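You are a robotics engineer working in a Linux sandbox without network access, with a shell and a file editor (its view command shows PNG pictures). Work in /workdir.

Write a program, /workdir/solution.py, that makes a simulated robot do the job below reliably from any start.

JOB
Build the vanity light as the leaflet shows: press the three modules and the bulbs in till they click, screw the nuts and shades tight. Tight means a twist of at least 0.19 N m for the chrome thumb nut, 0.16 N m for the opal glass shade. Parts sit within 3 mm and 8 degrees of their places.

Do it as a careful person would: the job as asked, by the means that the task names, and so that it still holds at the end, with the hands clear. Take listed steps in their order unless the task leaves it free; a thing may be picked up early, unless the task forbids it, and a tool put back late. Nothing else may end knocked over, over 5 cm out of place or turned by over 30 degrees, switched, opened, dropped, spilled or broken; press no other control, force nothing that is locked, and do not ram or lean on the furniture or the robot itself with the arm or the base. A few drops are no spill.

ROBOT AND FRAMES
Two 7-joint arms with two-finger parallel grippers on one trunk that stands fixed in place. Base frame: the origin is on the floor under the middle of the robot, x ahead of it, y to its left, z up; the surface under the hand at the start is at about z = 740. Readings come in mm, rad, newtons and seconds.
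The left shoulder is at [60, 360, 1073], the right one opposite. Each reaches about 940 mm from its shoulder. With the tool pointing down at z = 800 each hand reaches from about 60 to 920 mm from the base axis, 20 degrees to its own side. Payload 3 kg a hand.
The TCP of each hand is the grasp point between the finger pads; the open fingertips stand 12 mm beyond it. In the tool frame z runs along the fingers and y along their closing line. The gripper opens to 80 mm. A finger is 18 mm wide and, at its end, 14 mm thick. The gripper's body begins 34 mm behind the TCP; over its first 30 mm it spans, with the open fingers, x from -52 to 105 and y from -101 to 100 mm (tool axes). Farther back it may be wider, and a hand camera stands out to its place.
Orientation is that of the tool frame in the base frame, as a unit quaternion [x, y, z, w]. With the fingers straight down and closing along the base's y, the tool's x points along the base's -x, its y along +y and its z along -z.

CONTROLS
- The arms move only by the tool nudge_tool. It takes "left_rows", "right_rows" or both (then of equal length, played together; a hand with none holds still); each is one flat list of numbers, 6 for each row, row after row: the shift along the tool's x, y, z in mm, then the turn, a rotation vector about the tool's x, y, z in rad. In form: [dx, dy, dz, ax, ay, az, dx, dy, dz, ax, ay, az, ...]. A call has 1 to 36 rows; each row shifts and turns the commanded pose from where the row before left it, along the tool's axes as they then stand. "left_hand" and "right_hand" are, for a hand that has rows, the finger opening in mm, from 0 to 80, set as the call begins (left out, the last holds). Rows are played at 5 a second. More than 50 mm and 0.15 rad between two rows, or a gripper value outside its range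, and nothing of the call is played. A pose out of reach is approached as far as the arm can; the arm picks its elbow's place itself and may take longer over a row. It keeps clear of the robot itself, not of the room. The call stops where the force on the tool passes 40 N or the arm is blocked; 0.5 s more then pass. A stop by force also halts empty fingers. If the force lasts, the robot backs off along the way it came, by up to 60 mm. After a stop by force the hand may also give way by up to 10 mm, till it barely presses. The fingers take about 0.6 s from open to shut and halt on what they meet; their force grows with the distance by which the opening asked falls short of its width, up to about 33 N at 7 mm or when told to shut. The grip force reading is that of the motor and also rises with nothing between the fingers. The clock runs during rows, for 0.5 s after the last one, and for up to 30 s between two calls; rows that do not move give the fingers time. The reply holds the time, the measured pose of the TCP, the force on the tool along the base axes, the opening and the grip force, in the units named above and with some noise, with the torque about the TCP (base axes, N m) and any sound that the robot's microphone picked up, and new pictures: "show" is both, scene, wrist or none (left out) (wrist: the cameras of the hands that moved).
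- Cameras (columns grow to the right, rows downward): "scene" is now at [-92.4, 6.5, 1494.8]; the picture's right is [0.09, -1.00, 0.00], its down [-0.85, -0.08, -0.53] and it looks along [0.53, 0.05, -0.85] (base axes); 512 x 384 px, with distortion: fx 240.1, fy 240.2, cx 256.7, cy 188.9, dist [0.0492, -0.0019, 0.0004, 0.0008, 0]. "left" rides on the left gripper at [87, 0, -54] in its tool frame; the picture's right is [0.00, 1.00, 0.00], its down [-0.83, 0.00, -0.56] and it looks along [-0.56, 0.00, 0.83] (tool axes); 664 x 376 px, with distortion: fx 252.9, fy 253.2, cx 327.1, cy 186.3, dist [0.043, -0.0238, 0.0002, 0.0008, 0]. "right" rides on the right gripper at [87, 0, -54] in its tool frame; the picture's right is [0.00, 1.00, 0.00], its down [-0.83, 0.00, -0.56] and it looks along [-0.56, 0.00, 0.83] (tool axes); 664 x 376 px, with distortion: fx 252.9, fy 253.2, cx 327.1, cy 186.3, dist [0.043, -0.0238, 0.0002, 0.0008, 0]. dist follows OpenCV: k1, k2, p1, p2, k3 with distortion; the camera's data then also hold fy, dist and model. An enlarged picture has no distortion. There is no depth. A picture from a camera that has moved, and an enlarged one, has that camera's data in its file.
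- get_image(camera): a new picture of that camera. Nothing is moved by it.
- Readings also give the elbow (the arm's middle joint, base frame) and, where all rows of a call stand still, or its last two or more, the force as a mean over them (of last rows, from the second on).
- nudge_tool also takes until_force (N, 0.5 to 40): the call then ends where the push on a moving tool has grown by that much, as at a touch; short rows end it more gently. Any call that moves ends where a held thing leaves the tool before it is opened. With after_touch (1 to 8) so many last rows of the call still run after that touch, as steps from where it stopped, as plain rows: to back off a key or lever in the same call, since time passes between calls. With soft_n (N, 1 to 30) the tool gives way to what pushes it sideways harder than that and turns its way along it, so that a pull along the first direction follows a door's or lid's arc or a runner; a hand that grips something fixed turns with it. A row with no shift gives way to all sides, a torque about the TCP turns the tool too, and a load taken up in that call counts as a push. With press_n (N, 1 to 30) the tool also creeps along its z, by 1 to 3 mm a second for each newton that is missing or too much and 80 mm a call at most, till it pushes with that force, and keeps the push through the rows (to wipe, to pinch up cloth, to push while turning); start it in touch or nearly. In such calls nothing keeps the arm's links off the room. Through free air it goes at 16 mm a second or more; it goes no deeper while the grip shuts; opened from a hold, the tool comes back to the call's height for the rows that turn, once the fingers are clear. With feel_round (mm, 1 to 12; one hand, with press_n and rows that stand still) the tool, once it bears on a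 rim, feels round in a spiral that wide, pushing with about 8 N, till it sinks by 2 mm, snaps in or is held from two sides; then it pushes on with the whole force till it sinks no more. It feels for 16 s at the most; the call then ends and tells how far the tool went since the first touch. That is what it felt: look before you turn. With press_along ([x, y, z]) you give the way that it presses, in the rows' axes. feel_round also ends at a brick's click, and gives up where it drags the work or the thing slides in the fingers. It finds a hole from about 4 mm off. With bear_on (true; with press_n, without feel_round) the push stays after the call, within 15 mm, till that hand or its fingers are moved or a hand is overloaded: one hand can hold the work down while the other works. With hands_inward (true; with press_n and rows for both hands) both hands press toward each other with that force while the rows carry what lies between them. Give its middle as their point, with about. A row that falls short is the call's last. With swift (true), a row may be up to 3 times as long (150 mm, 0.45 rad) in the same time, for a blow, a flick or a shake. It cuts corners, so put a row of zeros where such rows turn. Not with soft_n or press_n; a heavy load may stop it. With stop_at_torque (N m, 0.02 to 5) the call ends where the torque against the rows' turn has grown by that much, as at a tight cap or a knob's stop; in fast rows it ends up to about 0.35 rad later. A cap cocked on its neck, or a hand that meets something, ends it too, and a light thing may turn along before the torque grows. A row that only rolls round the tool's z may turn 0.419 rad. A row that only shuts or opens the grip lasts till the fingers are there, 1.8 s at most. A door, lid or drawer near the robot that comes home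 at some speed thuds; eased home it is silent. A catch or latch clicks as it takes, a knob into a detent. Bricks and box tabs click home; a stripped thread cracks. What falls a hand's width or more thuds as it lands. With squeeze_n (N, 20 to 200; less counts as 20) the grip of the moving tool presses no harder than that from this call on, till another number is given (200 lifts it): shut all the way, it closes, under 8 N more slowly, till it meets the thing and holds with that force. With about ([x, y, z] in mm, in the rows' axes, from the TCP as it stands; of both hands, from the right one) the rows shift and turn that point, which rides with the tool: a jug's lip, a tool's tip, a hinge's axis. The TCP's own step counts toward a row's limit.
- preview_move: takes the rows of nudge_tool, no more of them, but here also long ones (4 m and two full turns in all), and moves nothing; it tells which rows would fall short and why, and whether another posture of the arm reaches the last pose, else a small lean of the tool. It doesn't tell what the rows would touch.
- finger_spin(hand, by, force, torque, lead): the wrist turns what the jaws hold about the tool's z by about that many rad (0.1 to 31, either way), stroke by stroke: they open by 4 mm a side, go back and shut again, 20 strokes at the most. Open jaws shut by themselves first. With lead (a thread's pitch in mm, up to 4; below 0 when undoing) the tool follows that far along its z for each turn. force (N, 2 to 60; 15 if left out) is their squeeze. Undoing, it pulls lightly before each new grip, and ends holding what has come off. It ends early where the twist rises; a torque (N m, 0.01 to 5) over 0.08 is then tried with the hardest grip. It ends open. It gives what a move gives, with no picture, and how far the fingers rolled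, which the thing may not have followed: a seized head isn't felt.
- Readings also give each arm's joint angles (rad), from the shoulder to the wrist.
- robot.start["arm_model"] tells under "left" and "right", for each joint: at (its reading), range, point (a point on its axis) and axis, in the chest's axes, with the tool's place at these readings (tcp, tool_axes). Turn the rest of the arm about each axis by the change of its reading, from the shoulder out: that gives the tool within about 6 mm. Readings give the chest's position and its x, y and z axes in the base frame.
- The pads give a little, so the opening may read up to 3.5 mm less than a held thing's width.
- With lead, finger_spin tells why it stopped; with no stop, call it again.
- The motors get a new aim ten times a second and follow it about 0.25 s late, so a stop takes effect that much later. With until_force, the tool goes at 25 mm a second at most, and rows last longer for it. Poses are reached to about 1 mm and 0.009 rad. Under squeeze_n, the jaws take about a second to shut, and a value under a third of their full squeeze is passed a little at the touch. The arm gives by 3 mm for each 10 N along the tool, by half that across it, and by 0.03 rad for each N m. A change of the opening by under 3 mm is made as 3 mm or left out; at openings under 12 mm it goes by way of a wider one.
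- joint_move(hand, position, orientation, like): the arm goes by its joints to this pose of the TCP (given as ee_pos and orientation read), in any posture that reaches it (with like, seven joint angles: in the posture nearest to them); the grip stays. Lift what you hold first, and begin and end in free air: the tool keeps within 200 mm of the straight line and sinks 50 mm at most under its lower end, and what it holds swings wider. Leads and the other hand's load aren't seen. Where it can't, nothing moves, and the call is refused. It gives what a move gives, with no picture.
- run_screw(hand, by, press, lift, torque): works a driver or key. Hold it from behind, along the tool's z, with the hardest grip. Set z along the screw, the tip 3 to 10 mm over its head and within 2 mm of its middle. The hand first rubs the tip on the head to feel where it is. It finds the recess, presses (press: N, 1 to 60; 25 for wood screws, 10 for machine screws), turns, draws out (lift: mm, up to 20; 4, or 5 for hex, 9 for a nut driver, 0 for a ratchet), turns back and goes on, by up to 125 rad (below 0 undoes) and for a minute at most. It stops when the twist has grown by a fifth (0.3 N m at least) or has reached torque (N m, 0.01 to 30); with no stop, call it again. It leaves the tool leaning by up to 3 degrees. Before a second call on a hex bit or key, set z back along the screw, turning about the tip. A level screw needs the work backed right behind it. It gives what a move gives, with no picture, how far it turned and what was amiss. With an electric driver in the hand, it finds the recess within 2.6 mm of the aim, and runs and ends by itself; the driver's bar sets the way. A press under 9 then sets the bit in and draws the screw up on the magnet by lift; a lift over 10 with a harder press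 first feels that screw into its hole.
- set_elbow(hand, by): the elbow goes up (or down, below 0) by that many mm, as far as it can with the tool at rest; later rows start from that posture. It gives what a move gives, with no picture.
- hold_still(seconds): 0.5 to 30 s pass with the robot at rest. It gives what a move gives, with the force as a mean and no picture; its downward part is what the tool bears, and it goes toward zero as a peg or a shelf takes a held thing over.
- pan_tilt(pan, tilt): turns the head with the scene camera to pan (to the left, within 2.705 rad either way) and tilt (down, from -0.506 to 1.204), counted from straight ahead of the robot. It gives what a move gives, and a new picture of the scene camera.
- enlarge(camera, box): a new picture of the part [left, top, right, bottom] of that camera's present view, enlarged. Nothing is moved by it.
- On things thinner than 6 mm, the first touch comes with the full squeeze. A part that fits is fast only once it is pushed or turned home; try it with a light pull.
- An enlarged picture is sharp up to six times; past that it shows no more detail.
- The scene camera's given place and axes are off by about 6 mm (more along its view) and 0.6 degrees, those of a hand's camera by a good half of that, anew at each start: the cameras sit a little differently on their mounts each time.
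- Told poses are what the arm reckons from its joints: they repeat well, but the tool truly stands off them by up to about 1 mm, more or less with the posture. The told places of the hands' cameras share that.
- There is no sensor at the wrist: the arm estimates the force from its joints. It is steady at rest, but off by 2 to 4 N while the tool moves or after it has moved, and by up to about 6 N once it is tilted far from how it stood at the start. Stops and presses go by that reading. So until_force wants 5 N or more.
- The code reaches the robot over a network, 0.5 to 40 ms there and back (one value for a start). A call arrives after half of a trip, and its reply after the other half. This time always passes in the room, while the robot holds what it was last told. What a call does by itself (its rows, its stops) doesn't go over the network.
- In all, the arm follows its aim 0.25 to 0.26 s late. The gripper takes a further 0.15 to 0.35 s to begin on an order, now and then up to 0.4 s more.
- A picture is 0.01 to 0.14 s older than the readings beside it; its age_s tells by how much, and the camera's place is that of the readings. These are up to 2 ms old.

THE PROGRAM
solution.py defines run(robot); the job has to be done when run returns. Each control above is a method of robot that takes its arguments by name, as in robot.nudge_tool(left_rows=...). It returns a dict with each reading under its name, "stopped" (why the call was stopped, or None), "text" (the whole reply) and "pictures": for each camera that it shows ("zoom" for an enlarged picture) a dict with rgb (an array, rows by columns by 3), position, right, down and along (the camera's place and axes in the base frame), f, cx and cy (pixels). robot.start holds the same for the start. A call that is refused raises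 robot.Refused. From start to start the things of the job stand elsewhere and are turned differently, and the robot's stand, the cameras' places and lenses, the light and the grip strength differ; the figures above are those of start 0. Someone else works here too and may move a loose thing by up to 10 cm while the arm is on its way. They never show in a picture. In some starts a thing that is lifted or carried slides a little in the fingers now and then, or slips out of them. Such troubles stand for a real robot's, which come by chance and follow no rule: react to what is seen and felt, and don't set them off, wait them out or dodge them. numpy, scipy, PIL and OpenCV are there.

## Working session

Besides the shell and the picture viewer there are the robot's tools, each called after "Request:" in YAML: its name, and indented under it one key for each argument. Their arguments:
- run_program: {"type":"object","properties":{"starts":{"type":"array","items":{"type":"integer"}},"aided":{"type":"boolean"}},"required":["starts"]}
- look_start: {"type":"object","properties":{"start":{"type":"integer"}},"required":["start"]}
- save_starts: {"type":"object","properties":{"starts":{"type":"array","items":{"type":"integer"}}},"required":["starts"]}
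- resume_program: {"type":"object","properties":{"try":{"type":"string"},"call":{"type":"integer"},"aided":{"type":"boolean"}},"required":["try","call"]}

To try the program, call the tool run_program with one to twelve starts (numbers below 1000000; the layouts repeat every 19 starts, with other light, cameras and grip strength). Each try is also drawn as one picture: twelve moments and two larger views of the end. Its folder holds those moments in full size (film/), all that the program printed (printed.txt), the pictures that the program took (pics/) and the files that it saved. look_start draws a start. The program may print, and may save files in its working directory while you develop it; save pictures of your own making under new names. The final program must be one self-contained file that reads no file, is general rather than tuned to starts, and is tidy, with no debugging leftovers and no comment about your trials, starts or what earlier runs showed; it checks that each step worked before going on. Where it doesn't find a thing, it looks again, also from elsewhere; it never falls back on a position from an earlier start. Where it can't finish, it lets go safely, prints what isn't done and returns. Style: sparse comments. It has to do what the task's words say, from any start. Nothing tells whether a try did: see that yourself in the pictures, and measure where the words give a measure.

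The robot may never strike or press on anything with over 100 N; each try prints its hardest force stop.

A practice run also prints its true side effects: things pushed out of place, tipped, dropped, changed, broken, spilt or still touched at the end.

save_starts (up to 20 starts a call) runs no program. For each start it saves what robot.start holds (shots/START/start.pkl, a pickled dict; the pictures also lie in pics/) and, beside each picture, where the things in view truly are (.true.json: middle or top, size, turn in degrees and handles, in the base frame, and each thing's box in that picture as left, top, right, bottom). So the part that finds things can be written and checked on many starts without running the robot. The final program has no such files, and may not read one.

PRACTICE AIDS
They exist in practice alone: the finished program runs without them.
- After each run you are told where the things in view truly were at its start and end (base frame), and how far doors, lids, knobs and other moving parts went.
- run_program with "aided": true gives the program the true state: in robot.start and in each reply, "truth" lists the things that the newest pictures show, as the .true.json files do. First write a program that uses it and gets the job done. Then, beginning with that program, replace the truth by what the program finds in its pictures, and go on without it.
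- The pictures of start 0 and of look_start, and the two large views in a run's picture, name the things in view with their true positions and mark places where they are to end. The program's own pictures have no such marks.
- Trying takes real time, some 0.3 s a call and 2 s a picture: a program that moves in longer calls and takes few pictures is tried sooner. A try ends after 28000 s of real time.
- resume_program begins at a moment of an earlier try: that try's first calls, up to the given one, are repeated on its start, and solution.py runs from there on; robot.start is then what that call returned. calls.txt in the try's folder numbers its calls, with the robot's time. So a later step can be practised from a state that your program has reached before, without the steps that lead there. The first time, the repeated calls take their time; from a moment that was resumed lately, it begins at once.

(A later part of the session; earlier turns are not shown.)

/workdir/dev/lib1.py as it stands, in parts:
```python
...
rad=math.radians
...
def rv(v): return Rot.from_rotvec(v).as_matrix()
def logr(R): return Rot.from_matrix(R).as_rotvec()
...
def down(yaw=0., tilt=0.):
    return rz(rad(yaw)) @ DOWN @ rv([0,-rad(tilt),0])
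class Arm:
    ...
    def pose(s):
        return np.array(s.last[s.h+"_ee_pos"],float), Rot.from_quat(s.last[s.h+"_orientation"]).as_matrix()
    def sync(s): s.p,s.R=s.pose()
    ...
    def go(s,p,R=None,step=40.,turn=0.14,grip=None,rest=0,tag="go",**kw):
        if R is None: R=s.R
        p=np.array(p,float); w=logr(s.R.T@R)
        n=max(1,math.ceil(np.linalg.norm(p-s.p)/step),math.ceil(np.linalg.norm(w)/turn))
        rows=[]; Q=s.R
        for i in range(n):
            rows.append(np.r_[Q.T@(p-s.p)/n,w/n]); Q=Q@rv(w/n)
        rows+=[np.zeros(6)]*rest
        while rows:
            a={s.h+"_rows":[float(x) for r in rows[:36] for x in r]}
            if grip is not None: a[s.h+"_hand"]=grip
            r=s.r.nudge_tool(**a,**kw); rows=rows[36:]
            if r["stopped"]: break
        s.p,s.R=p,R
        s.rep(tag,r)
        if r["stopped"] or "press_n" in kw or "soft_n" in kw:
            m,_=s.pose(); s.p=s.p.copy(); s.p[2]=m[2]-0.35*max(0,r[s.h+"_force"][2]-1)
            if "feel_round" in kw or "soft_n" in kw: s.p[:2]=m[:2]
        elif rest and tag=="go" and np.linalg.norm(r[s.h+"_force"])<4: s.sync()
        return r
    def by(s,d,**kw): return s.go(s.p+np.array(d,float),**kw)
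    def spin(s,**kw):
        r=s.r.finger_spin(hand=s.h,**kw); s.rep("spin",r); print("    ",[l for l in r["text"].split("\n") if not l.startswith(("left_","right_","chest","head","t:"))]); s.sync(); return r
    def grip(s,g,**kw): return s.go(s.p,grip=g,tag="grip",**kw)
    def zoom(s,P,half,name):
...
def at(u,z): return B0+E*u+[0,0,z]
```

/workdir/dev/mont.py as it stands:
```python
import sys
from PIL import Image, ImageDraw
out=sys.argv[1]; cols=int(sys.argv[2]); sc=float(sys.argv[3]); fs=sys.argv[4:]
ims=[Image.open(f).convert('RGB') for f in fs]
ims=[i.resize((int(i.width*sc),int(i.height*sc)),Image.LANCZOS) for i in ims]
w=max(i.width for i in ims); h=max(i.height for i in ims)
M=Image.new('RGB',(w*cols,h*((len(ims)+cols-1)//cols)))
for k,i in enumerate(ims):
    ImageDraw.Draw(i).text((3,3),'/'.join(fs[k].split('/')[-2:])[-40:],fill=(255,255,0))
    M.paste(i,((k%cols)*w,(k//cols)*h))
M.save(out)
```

```bash
cd /workdir/dev; tail -2 ../runs/010_start0/calls.txt; sed -i 's/elif rest and tag=="go" and/elif rest>=2 and step>=20 and tag=="go" and/' lib1.py; cat > e8.py <<'EOF'
def run(robot):
    L=Arm(robot,"left"); A=Arm(robot,"right")
    def servo(a,P,R,z0,n,dz=2.5):
        a.go([P[0],P[1],z0],R,step=10,tag="sv")
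        for i in range(n):
            m,Q=a.pose(); e=np.array([P[0],P[1],0])-m; e[2]=0
            a.go(a.p+e*0.8+[0,0,-dz],a.R@rv(0.6*logr(Q.T@R)),step=dz/2+.3,tag="sv"); print("      err",(a.pose()[0]-[P[0],P[1],0])[:2],np.round(1000*logr(R.T@a.pose()[1])))
    A.go([600,-16,880],down(0),grip=60,rest=2)
    A.go([638.4,-16,860],down(0),rest=2)
    servo(A,[638.4,-16],down(0),778,8)
    A.go([A.p[0],A.p[1],759.5],step=5,rest=1,tag="dn")
    A.grip(46,rest=3); A.grip(42,rest=3); A.zoom(A.p,40,"ring_42"); A.grip(39,rest=3); A.zoom(A.p,40,"ring_39")
    A.by([0,0,70],step=20); A.zoom(A.p,40,"ring_held")
    A.go(at(0,830),down(0),rest=2)
    servo(A,at(0,0),down(0),820,3)
    A.go([A.p[0],A.p[1],780],step=3,until_force=6,tag="touch"); A.zoom(A.p,40,"ring_on")
    A.grip(56,rest=3); A.by([0,0,80],step=20); A.zoom(at(0,780),40,"ring_after")
    # bulb
    A.go([466,-254,880],down(-89),grip=34,rest=2)
    A.go([466,-246,754.5],down(-89),step=20,rest=2)
    A.grip(0,rest=4)
    A.by([0,0,120],step=30)
    A.go([450,-100,950],down(0))
    H=np.array([450,0,960.]); R1=down(90,45); R2=down(-90,45)
    A.go(H,R1,rest=2); A.go(H,R1,rest=2,step=5)
    G=H+R1@[-27,0,6]
    L.go(G-R2[:,2]*60,R2,grip=34,rest=2)
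    L.go(G,R2,step=12,rest=2)
    L.grip(0,rest=4)
    A.grip(34,rest=3)
    A.by(-R1[:,2]*60,step=20)
    A.go([450,-300,1000],down(0))
    S=np.array([561.1,25.44,0])
    L.go(S+[0,0,900],down(BY-180),rest=2)
    L.zoom(L.p+[0,0,-15],45,"b_held")
    servo(L,S,down(BY-180),860,3)
    L.zoom(L.p+[0,0,-35],45,"b_over")
    L.go([L.p[0],L.p[1],810],step=2,until_force=6,tag="touch"); L.zoom(L.p+[0,0,-30],40,"b_touch")
    L.go(L.p,press_n=8,feel_round=3,rest=4,tag="feel"); L.zoom(L.p+[0,0,-30],40,"b_feel")
    for i in range(3): L.by([0,0,-3],step=1.2,tag="press")
    L.zoom(L.p+[0,0,-30],40,"b_press")
    L.by([0,0,9],step=3); L.grip(36,rest=3); L.by([0,0,70],step=20); L.zoom(at(0,810),50,"b_after")
    # shade at 531,311, collar toward -y
    P=np.array([531,311,767.]); a=np.array([math.cos(rad(-83)),math.sin(rad(-83)),0])
    R=down(-83,20); G=P-a*22+[0,0,3]
    L.go(G+[0,0,120],R,grip=80,rest=2)
    L.go(G,R,step=20,rest=2); L.zoom(P,60,"s_pre")
    L.grip(0,rest=4)
    L.by([0,0,130],step=20,rest=1); L.zoom(L.p,60,"s_held")
    L.go([420,200,900],down(-120,-70),rest=2); L.zoom(L.p,60,"s_rot")
    L.go([420,200,815],down(-120,-70),step=20,rest=2)
    L.go([420,200,790],step=2,until_force=6,tag="touch"); L.zoom(L.p,60,"s_touch")
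    L.grip(80,rest=3); L.by(-L.R[:,2]*50+[0,0,30],step=15); L.zoom([420,200,780],60,"s_stand")
    L.go([420,200,900],down(0),rest=2); L.zoom([420,200,790],60,"s_top")
EOF
cat lib1.py e8.py > ../solution.py
```

```text
102 319.2 s nudge_tool
103 319.2 s enlarge
```

Request:
resume_program:
  try: "010_start0"
  call: 103
  aided: true

```text
start 0: the program ran to its end; ended at 424 s after 77 calls; force stops 1, the hardest at 40 N; side effects: none; picture: runs/011_start0/film.png
truly, at the start (base frame, mm): lamp base middle [560.0, 26.0, 768.0], turned -91.0 degrees; chrome cover middle [426.0, 91.0, 755.0], turned -91.0 degrees; black seal ring middle [641.0, 132.0, 753.0], turned -91.0 degrees; black seal ring middle [640.0, 58.0, 753.0], turned -91.0 degrees; black seal ring middle [638.0, -16.0, 753.0], turned -91.0 degrees; black dimmer module middle [442.0, -165.0, 750.0], turned -95.0 degrees; red fuse carrier middle [394.0, -324.0, 748.0], turned -104.0 degrees; blue terminal block middle [538.0, -276.0, 749.0], turned 62.0 degrees; chrome thumb nut middle [347.0, -54.0, 748.0], turned 173.0 degrees; chrome thumb nut middle [720.0, 184.0, 748.0], turned 110.0 degrees; capsule bulb middle [466.0, -254.0, 748.0], turned -89.0 degrees; capsule bulb middle [670.0, -326.0, 748.0], turned 73.0 degrees; capsule bulb middle [665.0, -155.0, 748.0], turned -144.0 degrees; opal glass shade middle [719.0, 265.0, 767.0], turned 107.0 degrees; opal glass shade middle [521.0, 462.0, 767.0], turned 107.0 degrees; opal glass shade middle [531.0, 311.0, 767.0], turned -83.0 degrees
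truly, at the end (base frame, mm): lamp base middle [560.0, 26.0, 768.0], turned -91.0 degrees; chrome cover middle [560.0, 26.0, 761.0], turned -91.0 degrees; black seal ring middle [643.0, 131.0, 753.0], turned -91.0 degrees; black seal ring middle [641.0, 57.0, 753.0], turned -91.0 degrees; black seal ring middle [559.0, 26.0, 780.0], turned -90.0 degrees; chrome thumb nut middle [559.0, -49.0, 784.0], turned 157.0 degrees; chrome thumb nut middle [720.0, 184.0, 748.0], turned 110.0 degrees; capsule bulb middle [560.0, 26.0, 816.0], turned -90.0 degrees; capsule bulb middle [670.0, -326.0, 748.0], turned 73.0 degrees; capsule bulb middle [665.0, -155.0, 748.0], turned -144.0 degrees; opal glass shade middle [719.0, 265.0, 767.0], turned 107.0 degrees; opal glass shade middle [518.0, 461.0, 767.0], turned -163.0 degrees; opal glass shade middle [422.0, 205.0, 782.0], turned -120.0 degrees; oak bulb rack middle [605.0, -285.0, 748.0], turned -90.0 degrees; oak seal rest middle [641.0, 57.0, 744.0], turned -91.0 degrees
8.7] T [0.0, -0.02, -0.09] gap 14.6 33.0  
  truth [('lamp base', [560.0, 26.0, 768.0], -91.0, 0), ('chrome cover', [560.0, 26.0, 761.0], -91.0, 0), ('black seal ring', [559.0, 26.0, 780.0], -90.0, 0), ('capsule bulb', [560.0, 25.0, 816.0], -90.0, 1)]
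l go t 396.0 [560.7  25.9 835.1] e [ 0.3 -0.3 -0.1] [1. 2. 2.] F [-0.5, 0.1, -0.8] T [-0.13, -0.22, -0.07] gap 14.6 32.8  
l grip t 397.7 [560.7  25.9 835.1] e [ 0.3 -0.3 -0.1] [1. 2. 2.] F [-0.6, 0.1, -1.3] T [-0.11, -0.21, -0.07] gap 35.6 0.0  
l go t 399.2 [560.9  26.3 905.1] e [ 0.5  0.1 -0.1] [1. 2. 2.] F [-0.1, -0.7, -1.0] T [-0.09, -0.12, -0.17] gap 35.6 0.1  
  truth [('lamp base', [560.0, 26.0, 768.0], -91.0, 0), ('black seal ring', [559.0, 26.0, 780.0], -90.0, 0), ('capsule bulb', [560.0, 26.0, 816.0], -90.0, 0)]
l go t 401.9 [528.6 333.  888.9] e [ 0.28  0.16 -1.1 ] [ 1. -4. -3.] F [-0.1, -1.9, -0.4] T [0.01, -0.04, -0.16] gap 80.0 0.1  
l go t 404.0 [530.5 333.9 774.2] e [2.18 1.06 4.2 ] [-12.  38.   3.] F [-0.9, -1.9, 13.3] T [1.42, -0.01, -0.12] gap 80.0 0.0  
  truth [('opal glass shade', [531.0, 311.0, 767.0], -83.0, 90)]
l grip t 406.2 [530.  333.6 773.8] e [1.68 0.76 3.8 ] [-12.  41.   5.] F [-0.5, -2.0, 13.9] T [1.49, -0.01, -0.12] gap 53.6 32.7  
l go t 408.3 [528.8 332.4 900.1] e [ 0.48 -0.44  0.1 ] [0. 0. 1.] F [0.1, 0.3, -1.2] T [-0.07, -0.04, -0.2] gap 53.6 33.2  
  truth [('opal glass shade', [531.0, 309.0, 894.0], 94.0, 92)]
l go t 411.8 [419.7 199.8 900.6] e [-0.3 -0.2  0.6] [-3.  0.  2.] F [-1.0, 0.7, -2.7] T [-0.08, -0.22, -0.11] gap 53.6 32.9  
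  truth [('opal glass shade', [422.0, 205.0, 877.0], -120.0, 3)]
l go t 413.9 [419.9 200.3 814.7] e [-0.1  0.3 -0.3] [-4.  1.  1.] F [0.2, 1.1, -2.3] T [-0.05, -0.22, -0.03] gap 53.6 33.0  
l touch t 415.8 [420.5 200.  806.6] e [ 0.5  0.  16.6] [ 3.  1. -1.] F [0.0, 1.3, -2.1] T [-0.02, -0.19, -0.09] gap 53.6 32.7 stopped in row 7 (left hand): the force on the tool changed by as much 
  truth [('opal glass shade', [423.0, 205.0, 783.0], -120.0, 2)]
l grip t 417.6 [420.5 200.  806.7] e [0.5 0.  0.1] [ 3.  1. -1.] F [-0.2, 1.2, -1.9] T [-0.02, -0.15, -0.07] gap 79.7 0.1  
l go t 419.1 [396.8 159.  853.9] e [ 0.48 -0.39  0.27] [0. 0. 0.] F [-0.3, 1.2, -1.5] T [-0.05, -0.3, -0.2] gap 79.7 0.1  
  truth [('opal glass shade', [422.0, 205.0, 782.0], -120.0, 0)]
l go t 423.6 [420.3 200.1 899.7] e [ 0.3  0.1 -0.3] [ 0. -2. -6.] F [0.2, 0.0, -0.6] T [-0.09, -0.12, 0.02] gap 79.7 0.0  
  truth [('opal glass shade', [422.0, 205.0, 782.0], -120.0, 0)]
```

```bash
cd /workdir/runs/011*; cat printed.txt | grep -v " go t" | sed "s/stopped in row.*as mu/STOP/; s/ T \[[^]]*\]//" | grep -v " sv t" | cut -c1-200;  python3 ../../dev/mont.py /tmp/m.png 3 0.7 ring_42.png ring_39.png ring_on.png ring_after.png b_held.png b_over.png b_touch.png b_press.png b_after.png s_pre.png s_held.png s_rot.png s_touch.png s_stand.png s_top.png
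```

```text
      err [-0.5 -0.6] [0. 2. 2.]
      err [-0.3  0. ] [0. 2. 2.]
      err [-0.1  0.1] [0. 2. 2.]
      err [0.1 0.3] [0. 2. 2.]
      err [-0.1  0.6] [0. 2. 2.]
      err [-0.1  0. ] [ 0. -4. -4.]
      err [-0.1  0.1] [ 0. -4. -4.]
      err [0.5 0. ] [ 0. -4.  4.]
r dn t 333.4 [638.8 -16.  760.9] e [-0.16  0.8   1.4 ] [ 4. -1.  6.] F [2.2, 1.5, 2.7] gap 59.8 0.0  
r grip t 334.2 [638.4 -16.  760.9] e [-0.56  0.8   1.4 ] [2. 7. 6.] F [1.0, 0.9, -0.3] gap 56.7 0.1 stopped in row 1 (right hand): the force on the tool passed its limit  
r grip t 335.9 [638.2 -15.9 761.3] e [-0.76  0.9   0.4 ] [2. 7. 6.] F [1.2, 0.2, 0.3] gap 42.2 2.3  
  truth [('black seal ring', [639.0, -16.0, 753.0], -91.0, 0)]
r grip t 338.0 [638.2 -15.9 761.3] e [-0.76  0.9   0.4 ] [4. 7. 6.] F [1.1, 0.2, -0.4] gap 38.1 2.5  
  truth [('black seal ring', [639.0, -16.0, 753.0], -91.0, 0)]
  truth [('black seal ring', [640.0, -16.0, 822.0], -91.0, 0)]
      err [0.07 0.16] [-2.  0. -4.]
      err [ 0.47 -0.74] [-2.  0. -4.]
      err [-0.73  0.26] [0. 0. 6.]
r touch t 346.1 [559.2  25.6 808.1] e [-0.06 -0.62 28.1 ] [ 1. -0.  5.] F [2.0, -0.6, -0.3] gap 38.1 1.9 STOPc 
  truth [('lamp base', [560.0, 26.0, 768.0], -91.0, 0), ('black seal ring', [560.0, 26.0, 803.0], -92.0, 1)]
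r grip t 348.0 [559.4  25.6 808.1] e [ 0.14 -0.62  0.  ] [ 1. -0.  5.] F [2.1, -0.5, -0.5] gap 56.1 0.1  
  truth [('lamp base', [560.0, 26.0, 768.0], -91.0, 0), ('chrome cover', [560.0, 26.0, 761.0], -91.0, 0), ('black seal ring', [559.0, 26.0, 780.0], -90.0, 0)]
r grip t 357.0 [ 465.9 -246.8  753.8] e [0. 0. 0.] [0. 0. 0.] F [0.3, 1.0, -0.1] gap 15.5 33.3  
l grip t 373.2 [449.6  23.3 974.6] e [-0.4  -0.03 -0.25] [-6. -1. -0.] F [-2.4, 0.2, -0.4] gap 14.6 32.6  
r grip t 374.9 [449.3   0.1 959.9] e [-0.7  0.1 -0.1] [-2.  7. -1.] F [0.2, -1.0, 0.7] gap 33.5 0.1  
  truth [('capsule bulb', [561.0, 25.0, 881.0], -90.0, 2)]
      err [-0.1  -0.34] [ 6. -3.  3.]
      err [-0.5   0.46] [ 6. -3.  2.]
      err [-0.2  -0.64] [ 0.  3. -2.]
  truth [('black seal ring', [559.0, 26.0, 780.0], -90.0, 0), ('capsule bulb', [561.0, 24.0, 834.0], -90.0, 1)]
l touch t 388.5 [561.   25.9 840.1] e [-0.5   0.52 30.1 ] [ 5. -2.  2.] F [-0.8, -0.2, -0.6] gap 14.6 33.0 STOPc 
  truth [('lamp base', [560.0, 26.0, 768.0], -91.0, 0), ('black seal ring', [559.0, 26.0, 780.0], -90.0, 0), ('capsule bulb', [561.0, 26.0, 821.0], -90.0, 1)]
l feel t 391.3 [560.4  26.2 835.2] e [-1.1   0.82 -4.9 ] [1. 2. 2.] F [-1.0, 0.3, -0.2] gap 14.6 33.4 stopped in row 5 (left hand): it sank and bears again, or is held from {'the left tool went since 
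  truth [('lamp base', [560.0, 26.0, 768.0], -91.0, 0), ('chrome cover', [560.0, 26.0, 761.0], -91.0, 0), ('black seal ring', [559.0, 26.0, 780.0], -90.0, 0), ('capsule bulb', [560.0, 26.0, 816.0], -9
l press t 392.5 [560.6  26.  835.1] e [ 0.2 -0.2  2.9] [1. 2. 2.] F [-2.4, 1.8, 5.6] gap 14.6 32.2  
l press t 393.6 [560.8  25.9 835. ] e [ 0.4 -0.3  5.8] [1. 2. 2.] F [-4.7, 3.5, 12.2] gap 14.6 33.2  
l press t 394.8 [561.   25.4 834.8] e [ 0.6 -0.8  8.6] [1. 2. 2.] F [-6.4, 4.5, 18.7] gap 14.6 33.0  
  truth [('lamp base', [560.0, 26.0, 768.0], -91.0, 0), ('chrome cover', [560.0, 26.0, 761.0], -91.0, 0), ('black seal ring', [559.0, 26.0, 780.0], -90.0, 0), ('capsule bulb', [560.0, 25.0, 816.0], -9
l grip t 397.7 [560.7  25.9 835.1] e [ 0.3 -0.3 -0.1] [1. 2. 2.] F [-0.6, 0.1, -1.3] gap 35.6 0.0  
  truth [('lamp base', [560.0, 26.0, 768.0], -91.0, 0), ('black seal ring', [559.0, 26.0, 780.0], -90.0, 0), ('capsule bulb', [560.0, 26.0, 816.0], -90.0, 0)]
  truth [('opal glass shade', [531.0, 311.0, 767.0], -83.0, 90)]
l grip t 406.2 [530.  333.6 773.8] e [1.68 0.76 3.8 ] [-12.  41.   5.] F [-0.5, -2.0, 13.9] gap 53.6 32.7  
  truth [('opal glass shade', [531.0, 309.0, 894.0], 94.0, 92)]
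  truth [('opal glass shade', [422.0, 205.0, 877.0], -120.0, 3)]
l touch t 415.8 [420.5 200.  806.6] e [ 0.5  0.  16.6] [ 3.  1. -1.] F [0.0, 1.3, -2.1] gap 53.6 32.7 STOPch 
  truth [('opal glass shade', [423.0, 205.0, 783.0], -120.0, 2)]
l grip t 417.6 [420.5 200.  806.7] e [0.5 0.  0.1] [ 3.  1. -1.] F [-0.2, 1.2, -1.9] gap 79.7 0.1  
  truth [('opal glass shade', [422.0, 205.0, 782.0], -120.0, 0)]
  truth [('opal glass shade', [422.0, 205.0, 782.0], -120.0, 0)]
```

View /tmp/m.png

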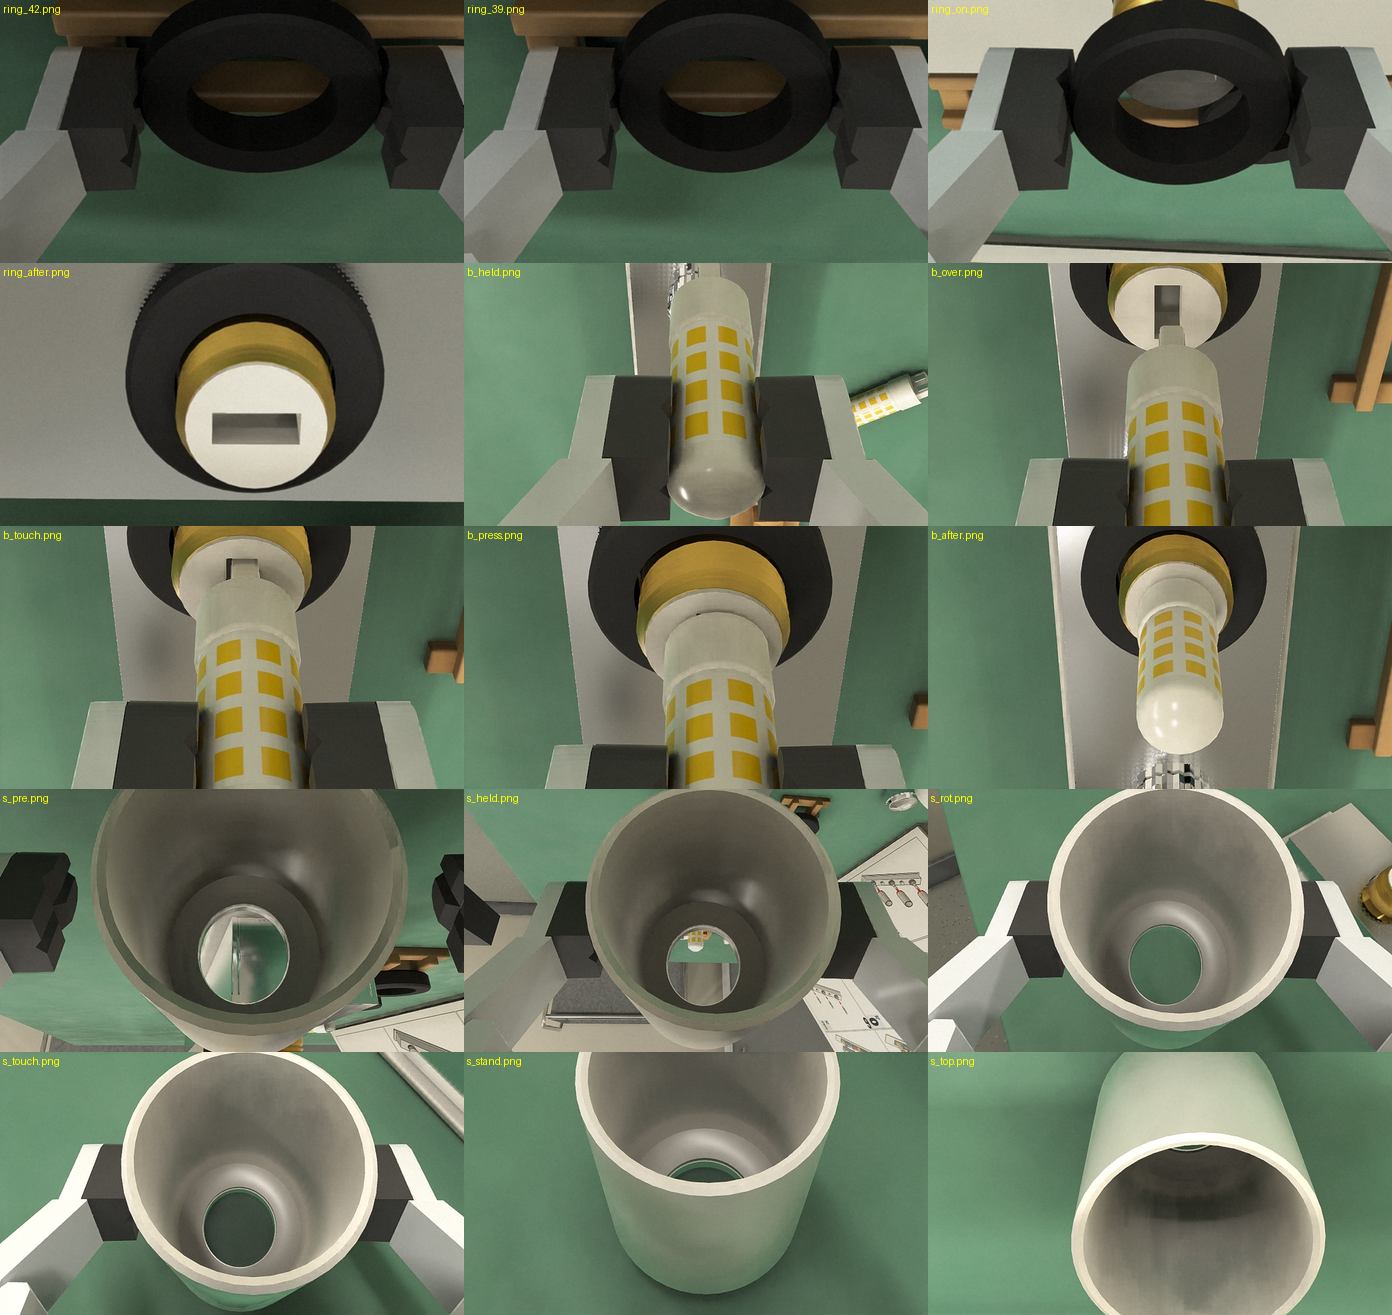

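```bash
cd /workdir/runs/011*; grep -o "heard[^,}]*" printed.txt; grep " feel t" printed.txt | cut -c130-400; tail -1 calls.txt; cd /workdir/dev;  cat > e9.py <<'EOF'
def run(robot):
    L=Arm(robot,"left"); A=Arm(robot,"right")
    P=np.array([423,205,0.])
    L.go(P+[0,0,860],down(90),grip=80,rest=2)
    L.go(P+[0,0,815],down(90),step=20,rest=2); L.grip(0,rest=4); L.grip(70,rest=3)
    p=L.pose()[0]
    L.go(p,down(0),rest=2); L.grip(0,rest=4)
    L.by([0,0,125],step=20,rest=2); L.zoom(L.p,50,"s_held")
    S=np.array([561.1,25.44,0])
    L.go(S+[0,0,940],down(0),rest=2)
    L.go(S+[0,0,885],down(0),step=20,rest=2); L.zoom(L.p,50,"s_over")
    L.go(S+[0,0,845],down(0),step=2,until_force=6,tag="touch"); L.zoom(L.p,50,"s_touch")
    L.go(L.p,press_n=8,feel_round=3,rest=4,tag="feel"); L.zoom(L.p,50,"s_feel")
    L.sync()
    for i in range(5):
        r=L.spin(by=6.28,force=15,torque=0.2,lead=2); L.zoom(L.p,50,"s_spin%d"%i)
        if r["stopped"]: break
    for tq in (0.2,0.3,0.4,0.55,0.8):
        print("torque",tq); r=L.spin(by=1.5,force=15,torque=tq,lead=2); L.zoom(at(0,826),50,"s_t")
        if "heard" in r: break
    L.by([0,0,100],step=20); L.go([450,300,1000],down(0))
    A.go(at(-75,880),down(0),grip=40,rest=2); A.go(at(-75,790),down(0),step=20,rest=2);A.zoom(at(-75,784),50,"n_t")
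EOF
cat lib1.py e9.py > ../solution.py
```

```text
pped in row 5 (left hand): it sank and bears again, or is held from {'the left tool went since the first touch': [-0.7, 0.3, -5.0]}
180 423.6 s enlarge
```

Request:
resume_program:
  try: "011_start0"
  call: 180
  aided: true

```text
start 0: the program ran to its end; ended at 628 s after 38 calls; force stops 2, the hardest at 40 N; side effects: lb shade is still touched; picture: runs/012_start0/film.png
truly, at the start (base frame, mm): lamp base middle [560.0, 26.0, 768.0], turned -91.0 degrees; chrome cover middle [426.0, 91.0, 755.0], turned -91.0 degrees; black seal ring middle [641.0, 132.0, 753.0], turned -91.0 degrees; black seal ring middle [640.0, 58.0, 753.0], turned -91.0 degrees; black seal ring middle [638.0, -16.0, 753.0], turned -91.0 degrees; black dimmer module middle [442.0, -165.0, 750.0], turned -95.0 degrees; red fuse carrier middle [394.0, -324.0, 748.0], turned -104.0 degrees; blue terminal block middle [538.0, -276.0, 749.0], turned 62.0 degrees; chrome thumb nut middle [347.0, -54.0, 748.0], turned 173.0 degrees; chrome thumb nut middle [720.0, 184.0, 748.0], turned 110.0 degrees; capsule bulb middle [466.0, -254.0, 748.0], turned -89.0 degrees; capsule bulb middle [670.0, -326.0, 748.0], turned 73.0 degrees; capsule bulb middle [665.0, -155.0, 748.0], turned -144.0 degrees; opal glass shade middle [719.0, 265.0, 767.0], turned 107.0 degrees; opal glass shade middle [521.0, 462.0, 767.0], turned 107.0 degrees; opal glass shade middle [531.0, 311.0, 767.0], turned -83.0 degrees
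truly, at the end (base frame, mm): lamp base middle [559.0, 28.0, 768.0], turned -93.0 degrees; chrome cover middle [559.0, 28.0, 761.0], turned -93.0 degrees; black seal ring middle [643.0, 131.0, 753.0], turned -91.0 degrees; black seal ring middle [641.0, 57.0, 753.0], turned -91.0 degrees; black seal ring middle [559.0, 28.0, 780.0], turned -92.0 degrees; chrome thumb nut middle [556.0, -47.0, 784.0], turned 155.0 degrees; chrome thumb nut middle [720.0, 184.0, 748.0], turned 110.0 degrees; capsule bulb middle [670.0, -326.0, 748.0], turned 73.0 degrees; capsule bulb middle [665.0, -155.0, 748.0], turned -144.0 degrees; opal glass shade middle [719.0, 265.0, 767.0], turned 107.0 degrees; opal glass shade middle [518.0, 461.0, 767.0], turned -163.0 degrees; opal glass shade middle [559.0, 28.0, 826.0], turned -139.0 degrees; oak seal rest middle [641.0, 57.0, 744.0], turned -91.0 degrees; oak bulb rack middle [605.0, -285.0, 748.0], turned -90.0 degrees; leaflet middle [841.0, -84.0, 873.0], turned -96.0 degrees
 twist at the wrist rose to the torque asked for {'fingers rolled': 0.0, 'strokes': 2}
     ['stops so far: 2, the hardest at 40 N', 'fingers rolled: 0.0', 'strokes: 2', 'stopped: the twist at the wrist rose to the torque asked for']
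  truth [('capsule bulb', [560.0, 26.0, 816.0], -90.0, 0), ('opal glass shade', [560.0, 26.0, 826.0], -134.0, 0)]
torque 0.4
l spin t 590.6 [560.7  26.4 858.5] e [ 0.1  0.  -0.3] [-2. -2. 44.] F [-0.9, -1.2, 0.0] T [0.09, -0.2, -0.04] gap 67.9 0.1 the twist at the wrist rose to the torque asked for {'fingers rolled': 0.017, 'strokes': 2}
     ['stops so far: 2, the hardest at 40 N', 'fingers rolled: 0.017', 'strokes: 2', 'stopped: the twist at the wrist rose to the torque asked for']
  truth [('capsule bulb', [560.0, 26.0, 816.0], -90.0, 0), ('opal glass shade', [560.0, 26.0, 826.0], -135.0, 0)]
torque 0.55
l spin t 603.1 [560.9  26.5 858.5] e [0.2 0.1 0. ] [ 2. -2. 28.] F [0.1, -1.9, -0.7] T [0.11, -0.1, -0.1] gap 67.0 0.0 the twist at the wrist rose to the torque asked for {'fingers rolled': 0.017, 'strokes': 2}
     ['stops so far: 2, the hardest at 40 N', 'fingers rolled: 0.017', 'strokes: 2', 'stopped: the twist at the wrist rose to the torque asked for']
  truth [('capsule bulb', [560.0, 26.0, 816.0], -90.0, 0), ('opal glass shade', [560.0, 26.0, 826.0], -136.0, 0)]
torque 0.8
l spin t 619.3 [560.6  27.4 860.4] e [-0.3  0.9  1.9] [  8.   2. 442.] F [-1.6, 0.3, -1.2] T [-0.1, -0.25, -0.09] gap 67.0 0.1  {'fingers rolled': 1.501, 'strokes': 2}
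     ['stops so far: 2, the hardest at 40 N', 'fingers rolled: 1.501', 'strokes: 2']
  truth [('capsule bulb', [560.0, 28.0, 816.0], -89.0, 0), ('opal glass shade', [559.0, 28.0, 826.0], -139.0, 0)]
l go t 621.0 [559.6  27.2 961.1] e [-1.  -0.2  0.7] [-1.  3.  0.] F [-0.2, 0.6, -0.9] T [-0.17, -0.16, -0.15] gap 67.0 0.1  
l go t 623.7 [508.9 153.5 980. ] e [  58.9 -146.5  -20. ] [  -13.    -9. -1335.] F [-1.4, 0.4, -0.5] T [-0.12, -0.23, -0.05] gap 67.0 0.0  {'left hand out of reach, approached as far as the arm can': 'row 9 (row 9: joint 7 at its end (1 is at the shoulder); short by 11.0 mm and 0.087 rad)'}
r go t 626.2 [559.5 -49.5 880.1] e [ 0.71 -0.15  0.1 ] [-2.  0. -4.] F [0.8, 1.1, 0.4] T [-0.21, 0.08, -0.02] gap 39.7 0.1  
r go t 627.5 [559.4 -49.8 834.2] e [ 0.61 -0.45 44.2 ] [-4.  0.  6.] F [0.6, 0.4, 1.0] T [-0.19, 0.1, 0.01] gap 39.7 0.1 stopped in row 4 (right hand): the force on the tool passed its limit  
  truth [('chrome thumb nut', [556.0, -47.0, 784.0], 155.0, 0)]
```

```bash
cd /workdir/runs/012*; cat printed.txt | grep -v "stops so far: " | sed "s/stopped in row.*as mu/STOP/; s/('lamp base', [^)]*),//" | cut -c1-270;  python3 ../../dev/mont.py /tmp/m.png 3 0.7 s_held.png s_over.png s_touch.png s_feel.png s_t.png n_t.png
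```

```text
l go t 427.0 [422.7 205.1 860.1] e [-0.3  0.1  0.1] [-3. -3. -0.] F [-1.1, 0.4, -0.4] T [-0.11, -0.13, -0.03] gap 79.7 0.1  
l go t 428.5 [422.9 204.8 815. ] e [-0.1 -0.2  0. ] [ 1.  7. -0.] F [-0.7, -1.0, 0.0] T [0.01, -0.14, -0.12] gap 79.7 0.1  
l grip t 430.6 [422.8 204.8 815.1] e [-0.1  0.   0.1] [3. 0. 0.] F [-0.9, -1.1, -0.2] T [0.04, -0.15, -0.1] gap 53.3 32.8  
l grip t 432.1 [422.8 204.7 815.1] e [-0.1 -0.1  0.1] [ 0. -8.  0.] F [-0.8, -0.8, -0.1] T [-0.01, -0.15, -0.09] gap 70.4 0.1  
l go t 435.4 [422.7 204.7 815.1] e [-0.1  0.   0. ] [-2. -2. -2.] F [-0.3, 0.3, -1.7] T [-0.07, -0.13, -0.03] gap 70.4 0.0  
l grip t 437.3 [422.7 204.7 815.2] e [0.  0.  0.1] [0. 0. 0.] F [-0.1, 0.3, -1.8] T [-0.1, -0.08, 0.0] gap 53.3 33.1  
l go t 439.6 [423.4 204.3 940.3] e [ 0.7 -0.4  0.2] [-2. -0.  0.] F [-1.2, 0.1, -3.5] T [-0.19, -0.28, -0.16] gap 53.3 32.6  
  truth [('opal glass shade', [423.0, 204.0, 908.0], -120.0, 0)]
l go t 441.9 [560.7  25.1 939.7] e [-0.4  -0.34 -0.3 ] [2. 2. 4.] F [-1.0, -1.8, -0.9] T [0.11, -0.1, -0.11] gap 53.3 33.2  
l go t 443.4 [561.   25.8 884.9] e [-0.1   0.36 -0.1 ] [ 0.  4. -4.] F [-0.8, 0.3, -0.8] T [-0.06, -0.07, -0.1] gap 53.3 32.8  
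  truth [('opal glass shade', [560.0, 25.0, 852.0], -120.0, 0)]
l touch t 446.4 [560.3  26.1 865.2] e [-0.8   0.66 20.2 ] [ 0.  0. -4.] F [-3.2, -0.2, 0.5] T [0.0, -0.32, 0.01] gap 53.3 32.8 STOPc 
  truth [('opal glass shade', [560.0, 26.0, 832.0], -120.0, 0)]
l feel t 463.5 [560.7  26.2 864.4] e [-0.4   0.76 -0.8 ] [ 6.  0. -8.] F [3.4, 0.3, 5.7] T [0.05, -0.23, -0.04] gap 53.0 31.3  {'the left tool went since the first touch': [0.2, 0.0, -0.5]}
  truth [('opal glass shade', [560.0, 26.0, 832.0], -122.0, 0)]
l spin t 483.1 [560.8  26.1 863.1] e [ 0.1 -0.1 -1.3] [  16.   13. 3133.] F [-0.3, -0.9, -1.5] T [0.02, -0.08, -0.03] gap 67.0 0.1  {'fingers rolled': 6.283, 'strokes': 3}
  truth [('opal glass shade', [560.0, 26.0, 830.0], -123.0, 0)]
l spin t 512.3 [560.5  26.4 861.1] e [-0.3  0.3 -2. ] [0. 2. 4.] F [-1.1, -1.0, -1.3] T [0.06, -0.2, -0.02] gap 67.0 0.0  {'fingers rolled': 6.283, 'strokes': 3}
  truth [('opal glass shade', [560.0, 26.0, 828.0], -123.0, 0)]
l spin t 541.6 [560.1  26.4 859. ] e [-0.4  0.  -2.1] [-2. -0. -8.] F [-1.1, -1.1, 0.4] T [0.01, -0.21, -0.13] gap 67.0 0.0  {'fingers rolled': 6.283, 'strokes': 3}
  truth [('capsule bulb', [560.0, 26.0, 816.0], -90.0, 0), ('opal glass shade', [560.0, 26.0, 826.0], -123.0, 0)]
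l spin t 553.8 [560.2  26.3 858.9] e [ 0.1 -0.1 -0.1] [ 0. -6. 60.] F [-0.8, -0.3, -0.6] T [-0.07, -0.15, -0.02] gap 67.0 0.2 the twist at the wrist rose to the torque asked for {'fingers rolled': 0.035, 'strokes': 2}
  truth [('capsule bulb', [560.0, 26.0, 816.0], -90.0, 0), ('opal glass shade', [560.0, 26.0, 826.0], -126.0, 0)]
torque 0.2
l spin t 565.9 [560.5  26.4 858.9] e [0.3 0.1 0. ] [ 0. -0. 46.] F [-1.3, 0.4, 0.9] T [-0.07, -0.3, -0.1] gap 67.0 0.0 the twist at the wrist rose to the torque asked for {'fingers rolled': 0.035, 'strokes': 2}
  truth [('capsule bulb', [560.0, 26.0, 816.0], -90.0, 0), ('opal glass shade', [560.0, 26.0, 826.0], -129.0, 0)]
torque 0.3
l spin t 578.2 [560.6  26.4 858.8] e [ 0.1  0.  -0.1] [ 4. -0. 64.] F [-1.0, -0.3, 0.7] T [0.01, -0.19, -0.21] gap 67.0 0.1 the twist at the wrist rose to the torque asked for {'fingers rolled': 0.0, 'strokes': 2}
  truth [('capsule bulb', [560.0, 26.0, 816.0], -90.0, 0), ('opal glass shade', [560.0, 26.0, 826.0], -134.0, 0)]
torque 0.4
l spin t 590.6 [560.7  26.4 858.5] e [ 0.1  0.  -0.3] [-2. -2. 44.] F [-0.9, -1.2, 0.0] T [0.09, -0.2, -0.04] gap 67.9 0.1 the twist at the wrist rose to the torque asked for {'fingers rolled': 0.017, 'strokes': 2}
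  truth [('capsule bulb', [560.0, 26.0, 816.0], -90.0, 0), ('opal glass shade', [560.0, 26.0, 826.0], -135.0, 0)]
torque 0.55
l spin t 603.1 [560.9  26.5 858.5] e [0.2 0.1 0. ] [ 2. -2. 28.] F [0.1, -1.9, -0.7] T [0.11, -0.1, -0.1] gap 67.0 0.0 the twist at the wrist rose to the torque asked for {'fingers rolled': 0.017, 'strokes': 2}
  truth [('capsule bulb', [560.0, 26.0, 816.0], -90.0, 0), ('opal glass shade', [560.0, 26.0, 826.0], -136.0, 0)]
torque 0.8
l spin t 619.3 [560.6  27.4 860.4] e [-0.3  0.9  1.9] [  8.   2. 442.] F [-1.6, 0.3, -1.2] T [-0.1, -0.25, -0.09] gap 67.0 0.1  {'fingers rolled': 1.501, 'strokes': 2}
  truth [('capsule bulb', [560.0, 28.0, 816.0], -89.0, 0), ('opal glass shade', [559.0, 28.0, 826.0], -139.0, 0)]
l go t 621.0 [559.6  27.2 961.1] e [-1.  -0.2  0.7] [-1.  3.  0.] F [-0.2, 0.6, -0.9] T [-0.17, -0.16, -0.15] gap 67.0 0.1  
l go t 623.7 [508.9 153.5 980. ] e [  58.9 -146.5  -20. ] [  -13.    -9. -1335.] F [-1.4, 0.4, -0.5] T [-0.12, -0.23, -0.05] gap 67.0 0.0  {'left hand out of reach, approached as far as the arm can': 'row 9 (row 9: joint 7 at its end (1 is at the shoulder); short by 11.
r go t 626.2 [559.5 -49.5 880.1] e [ 0.71 -0.15  0.1 ] [-2.  0. -4.] F [0.8, 1.1, 0.4] T [-0.21, 0.08, -0.02] gap 39.7 0.1  
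r go t 627.5 [559.4 -49.8 834.2] e [ 0.61 -0.45 44.2 ] [-4.  0.  6.] F [0.6, 0.4, 1.0] T [-0.19, 0.1, 0.01] gap 39.7 0.1 stopped in row 4 (right hand): the force on the tool passed its limit  
  truth [('chrome thumb nut', [556.0, -47.0, 784.0], 155.0, 0)]
```

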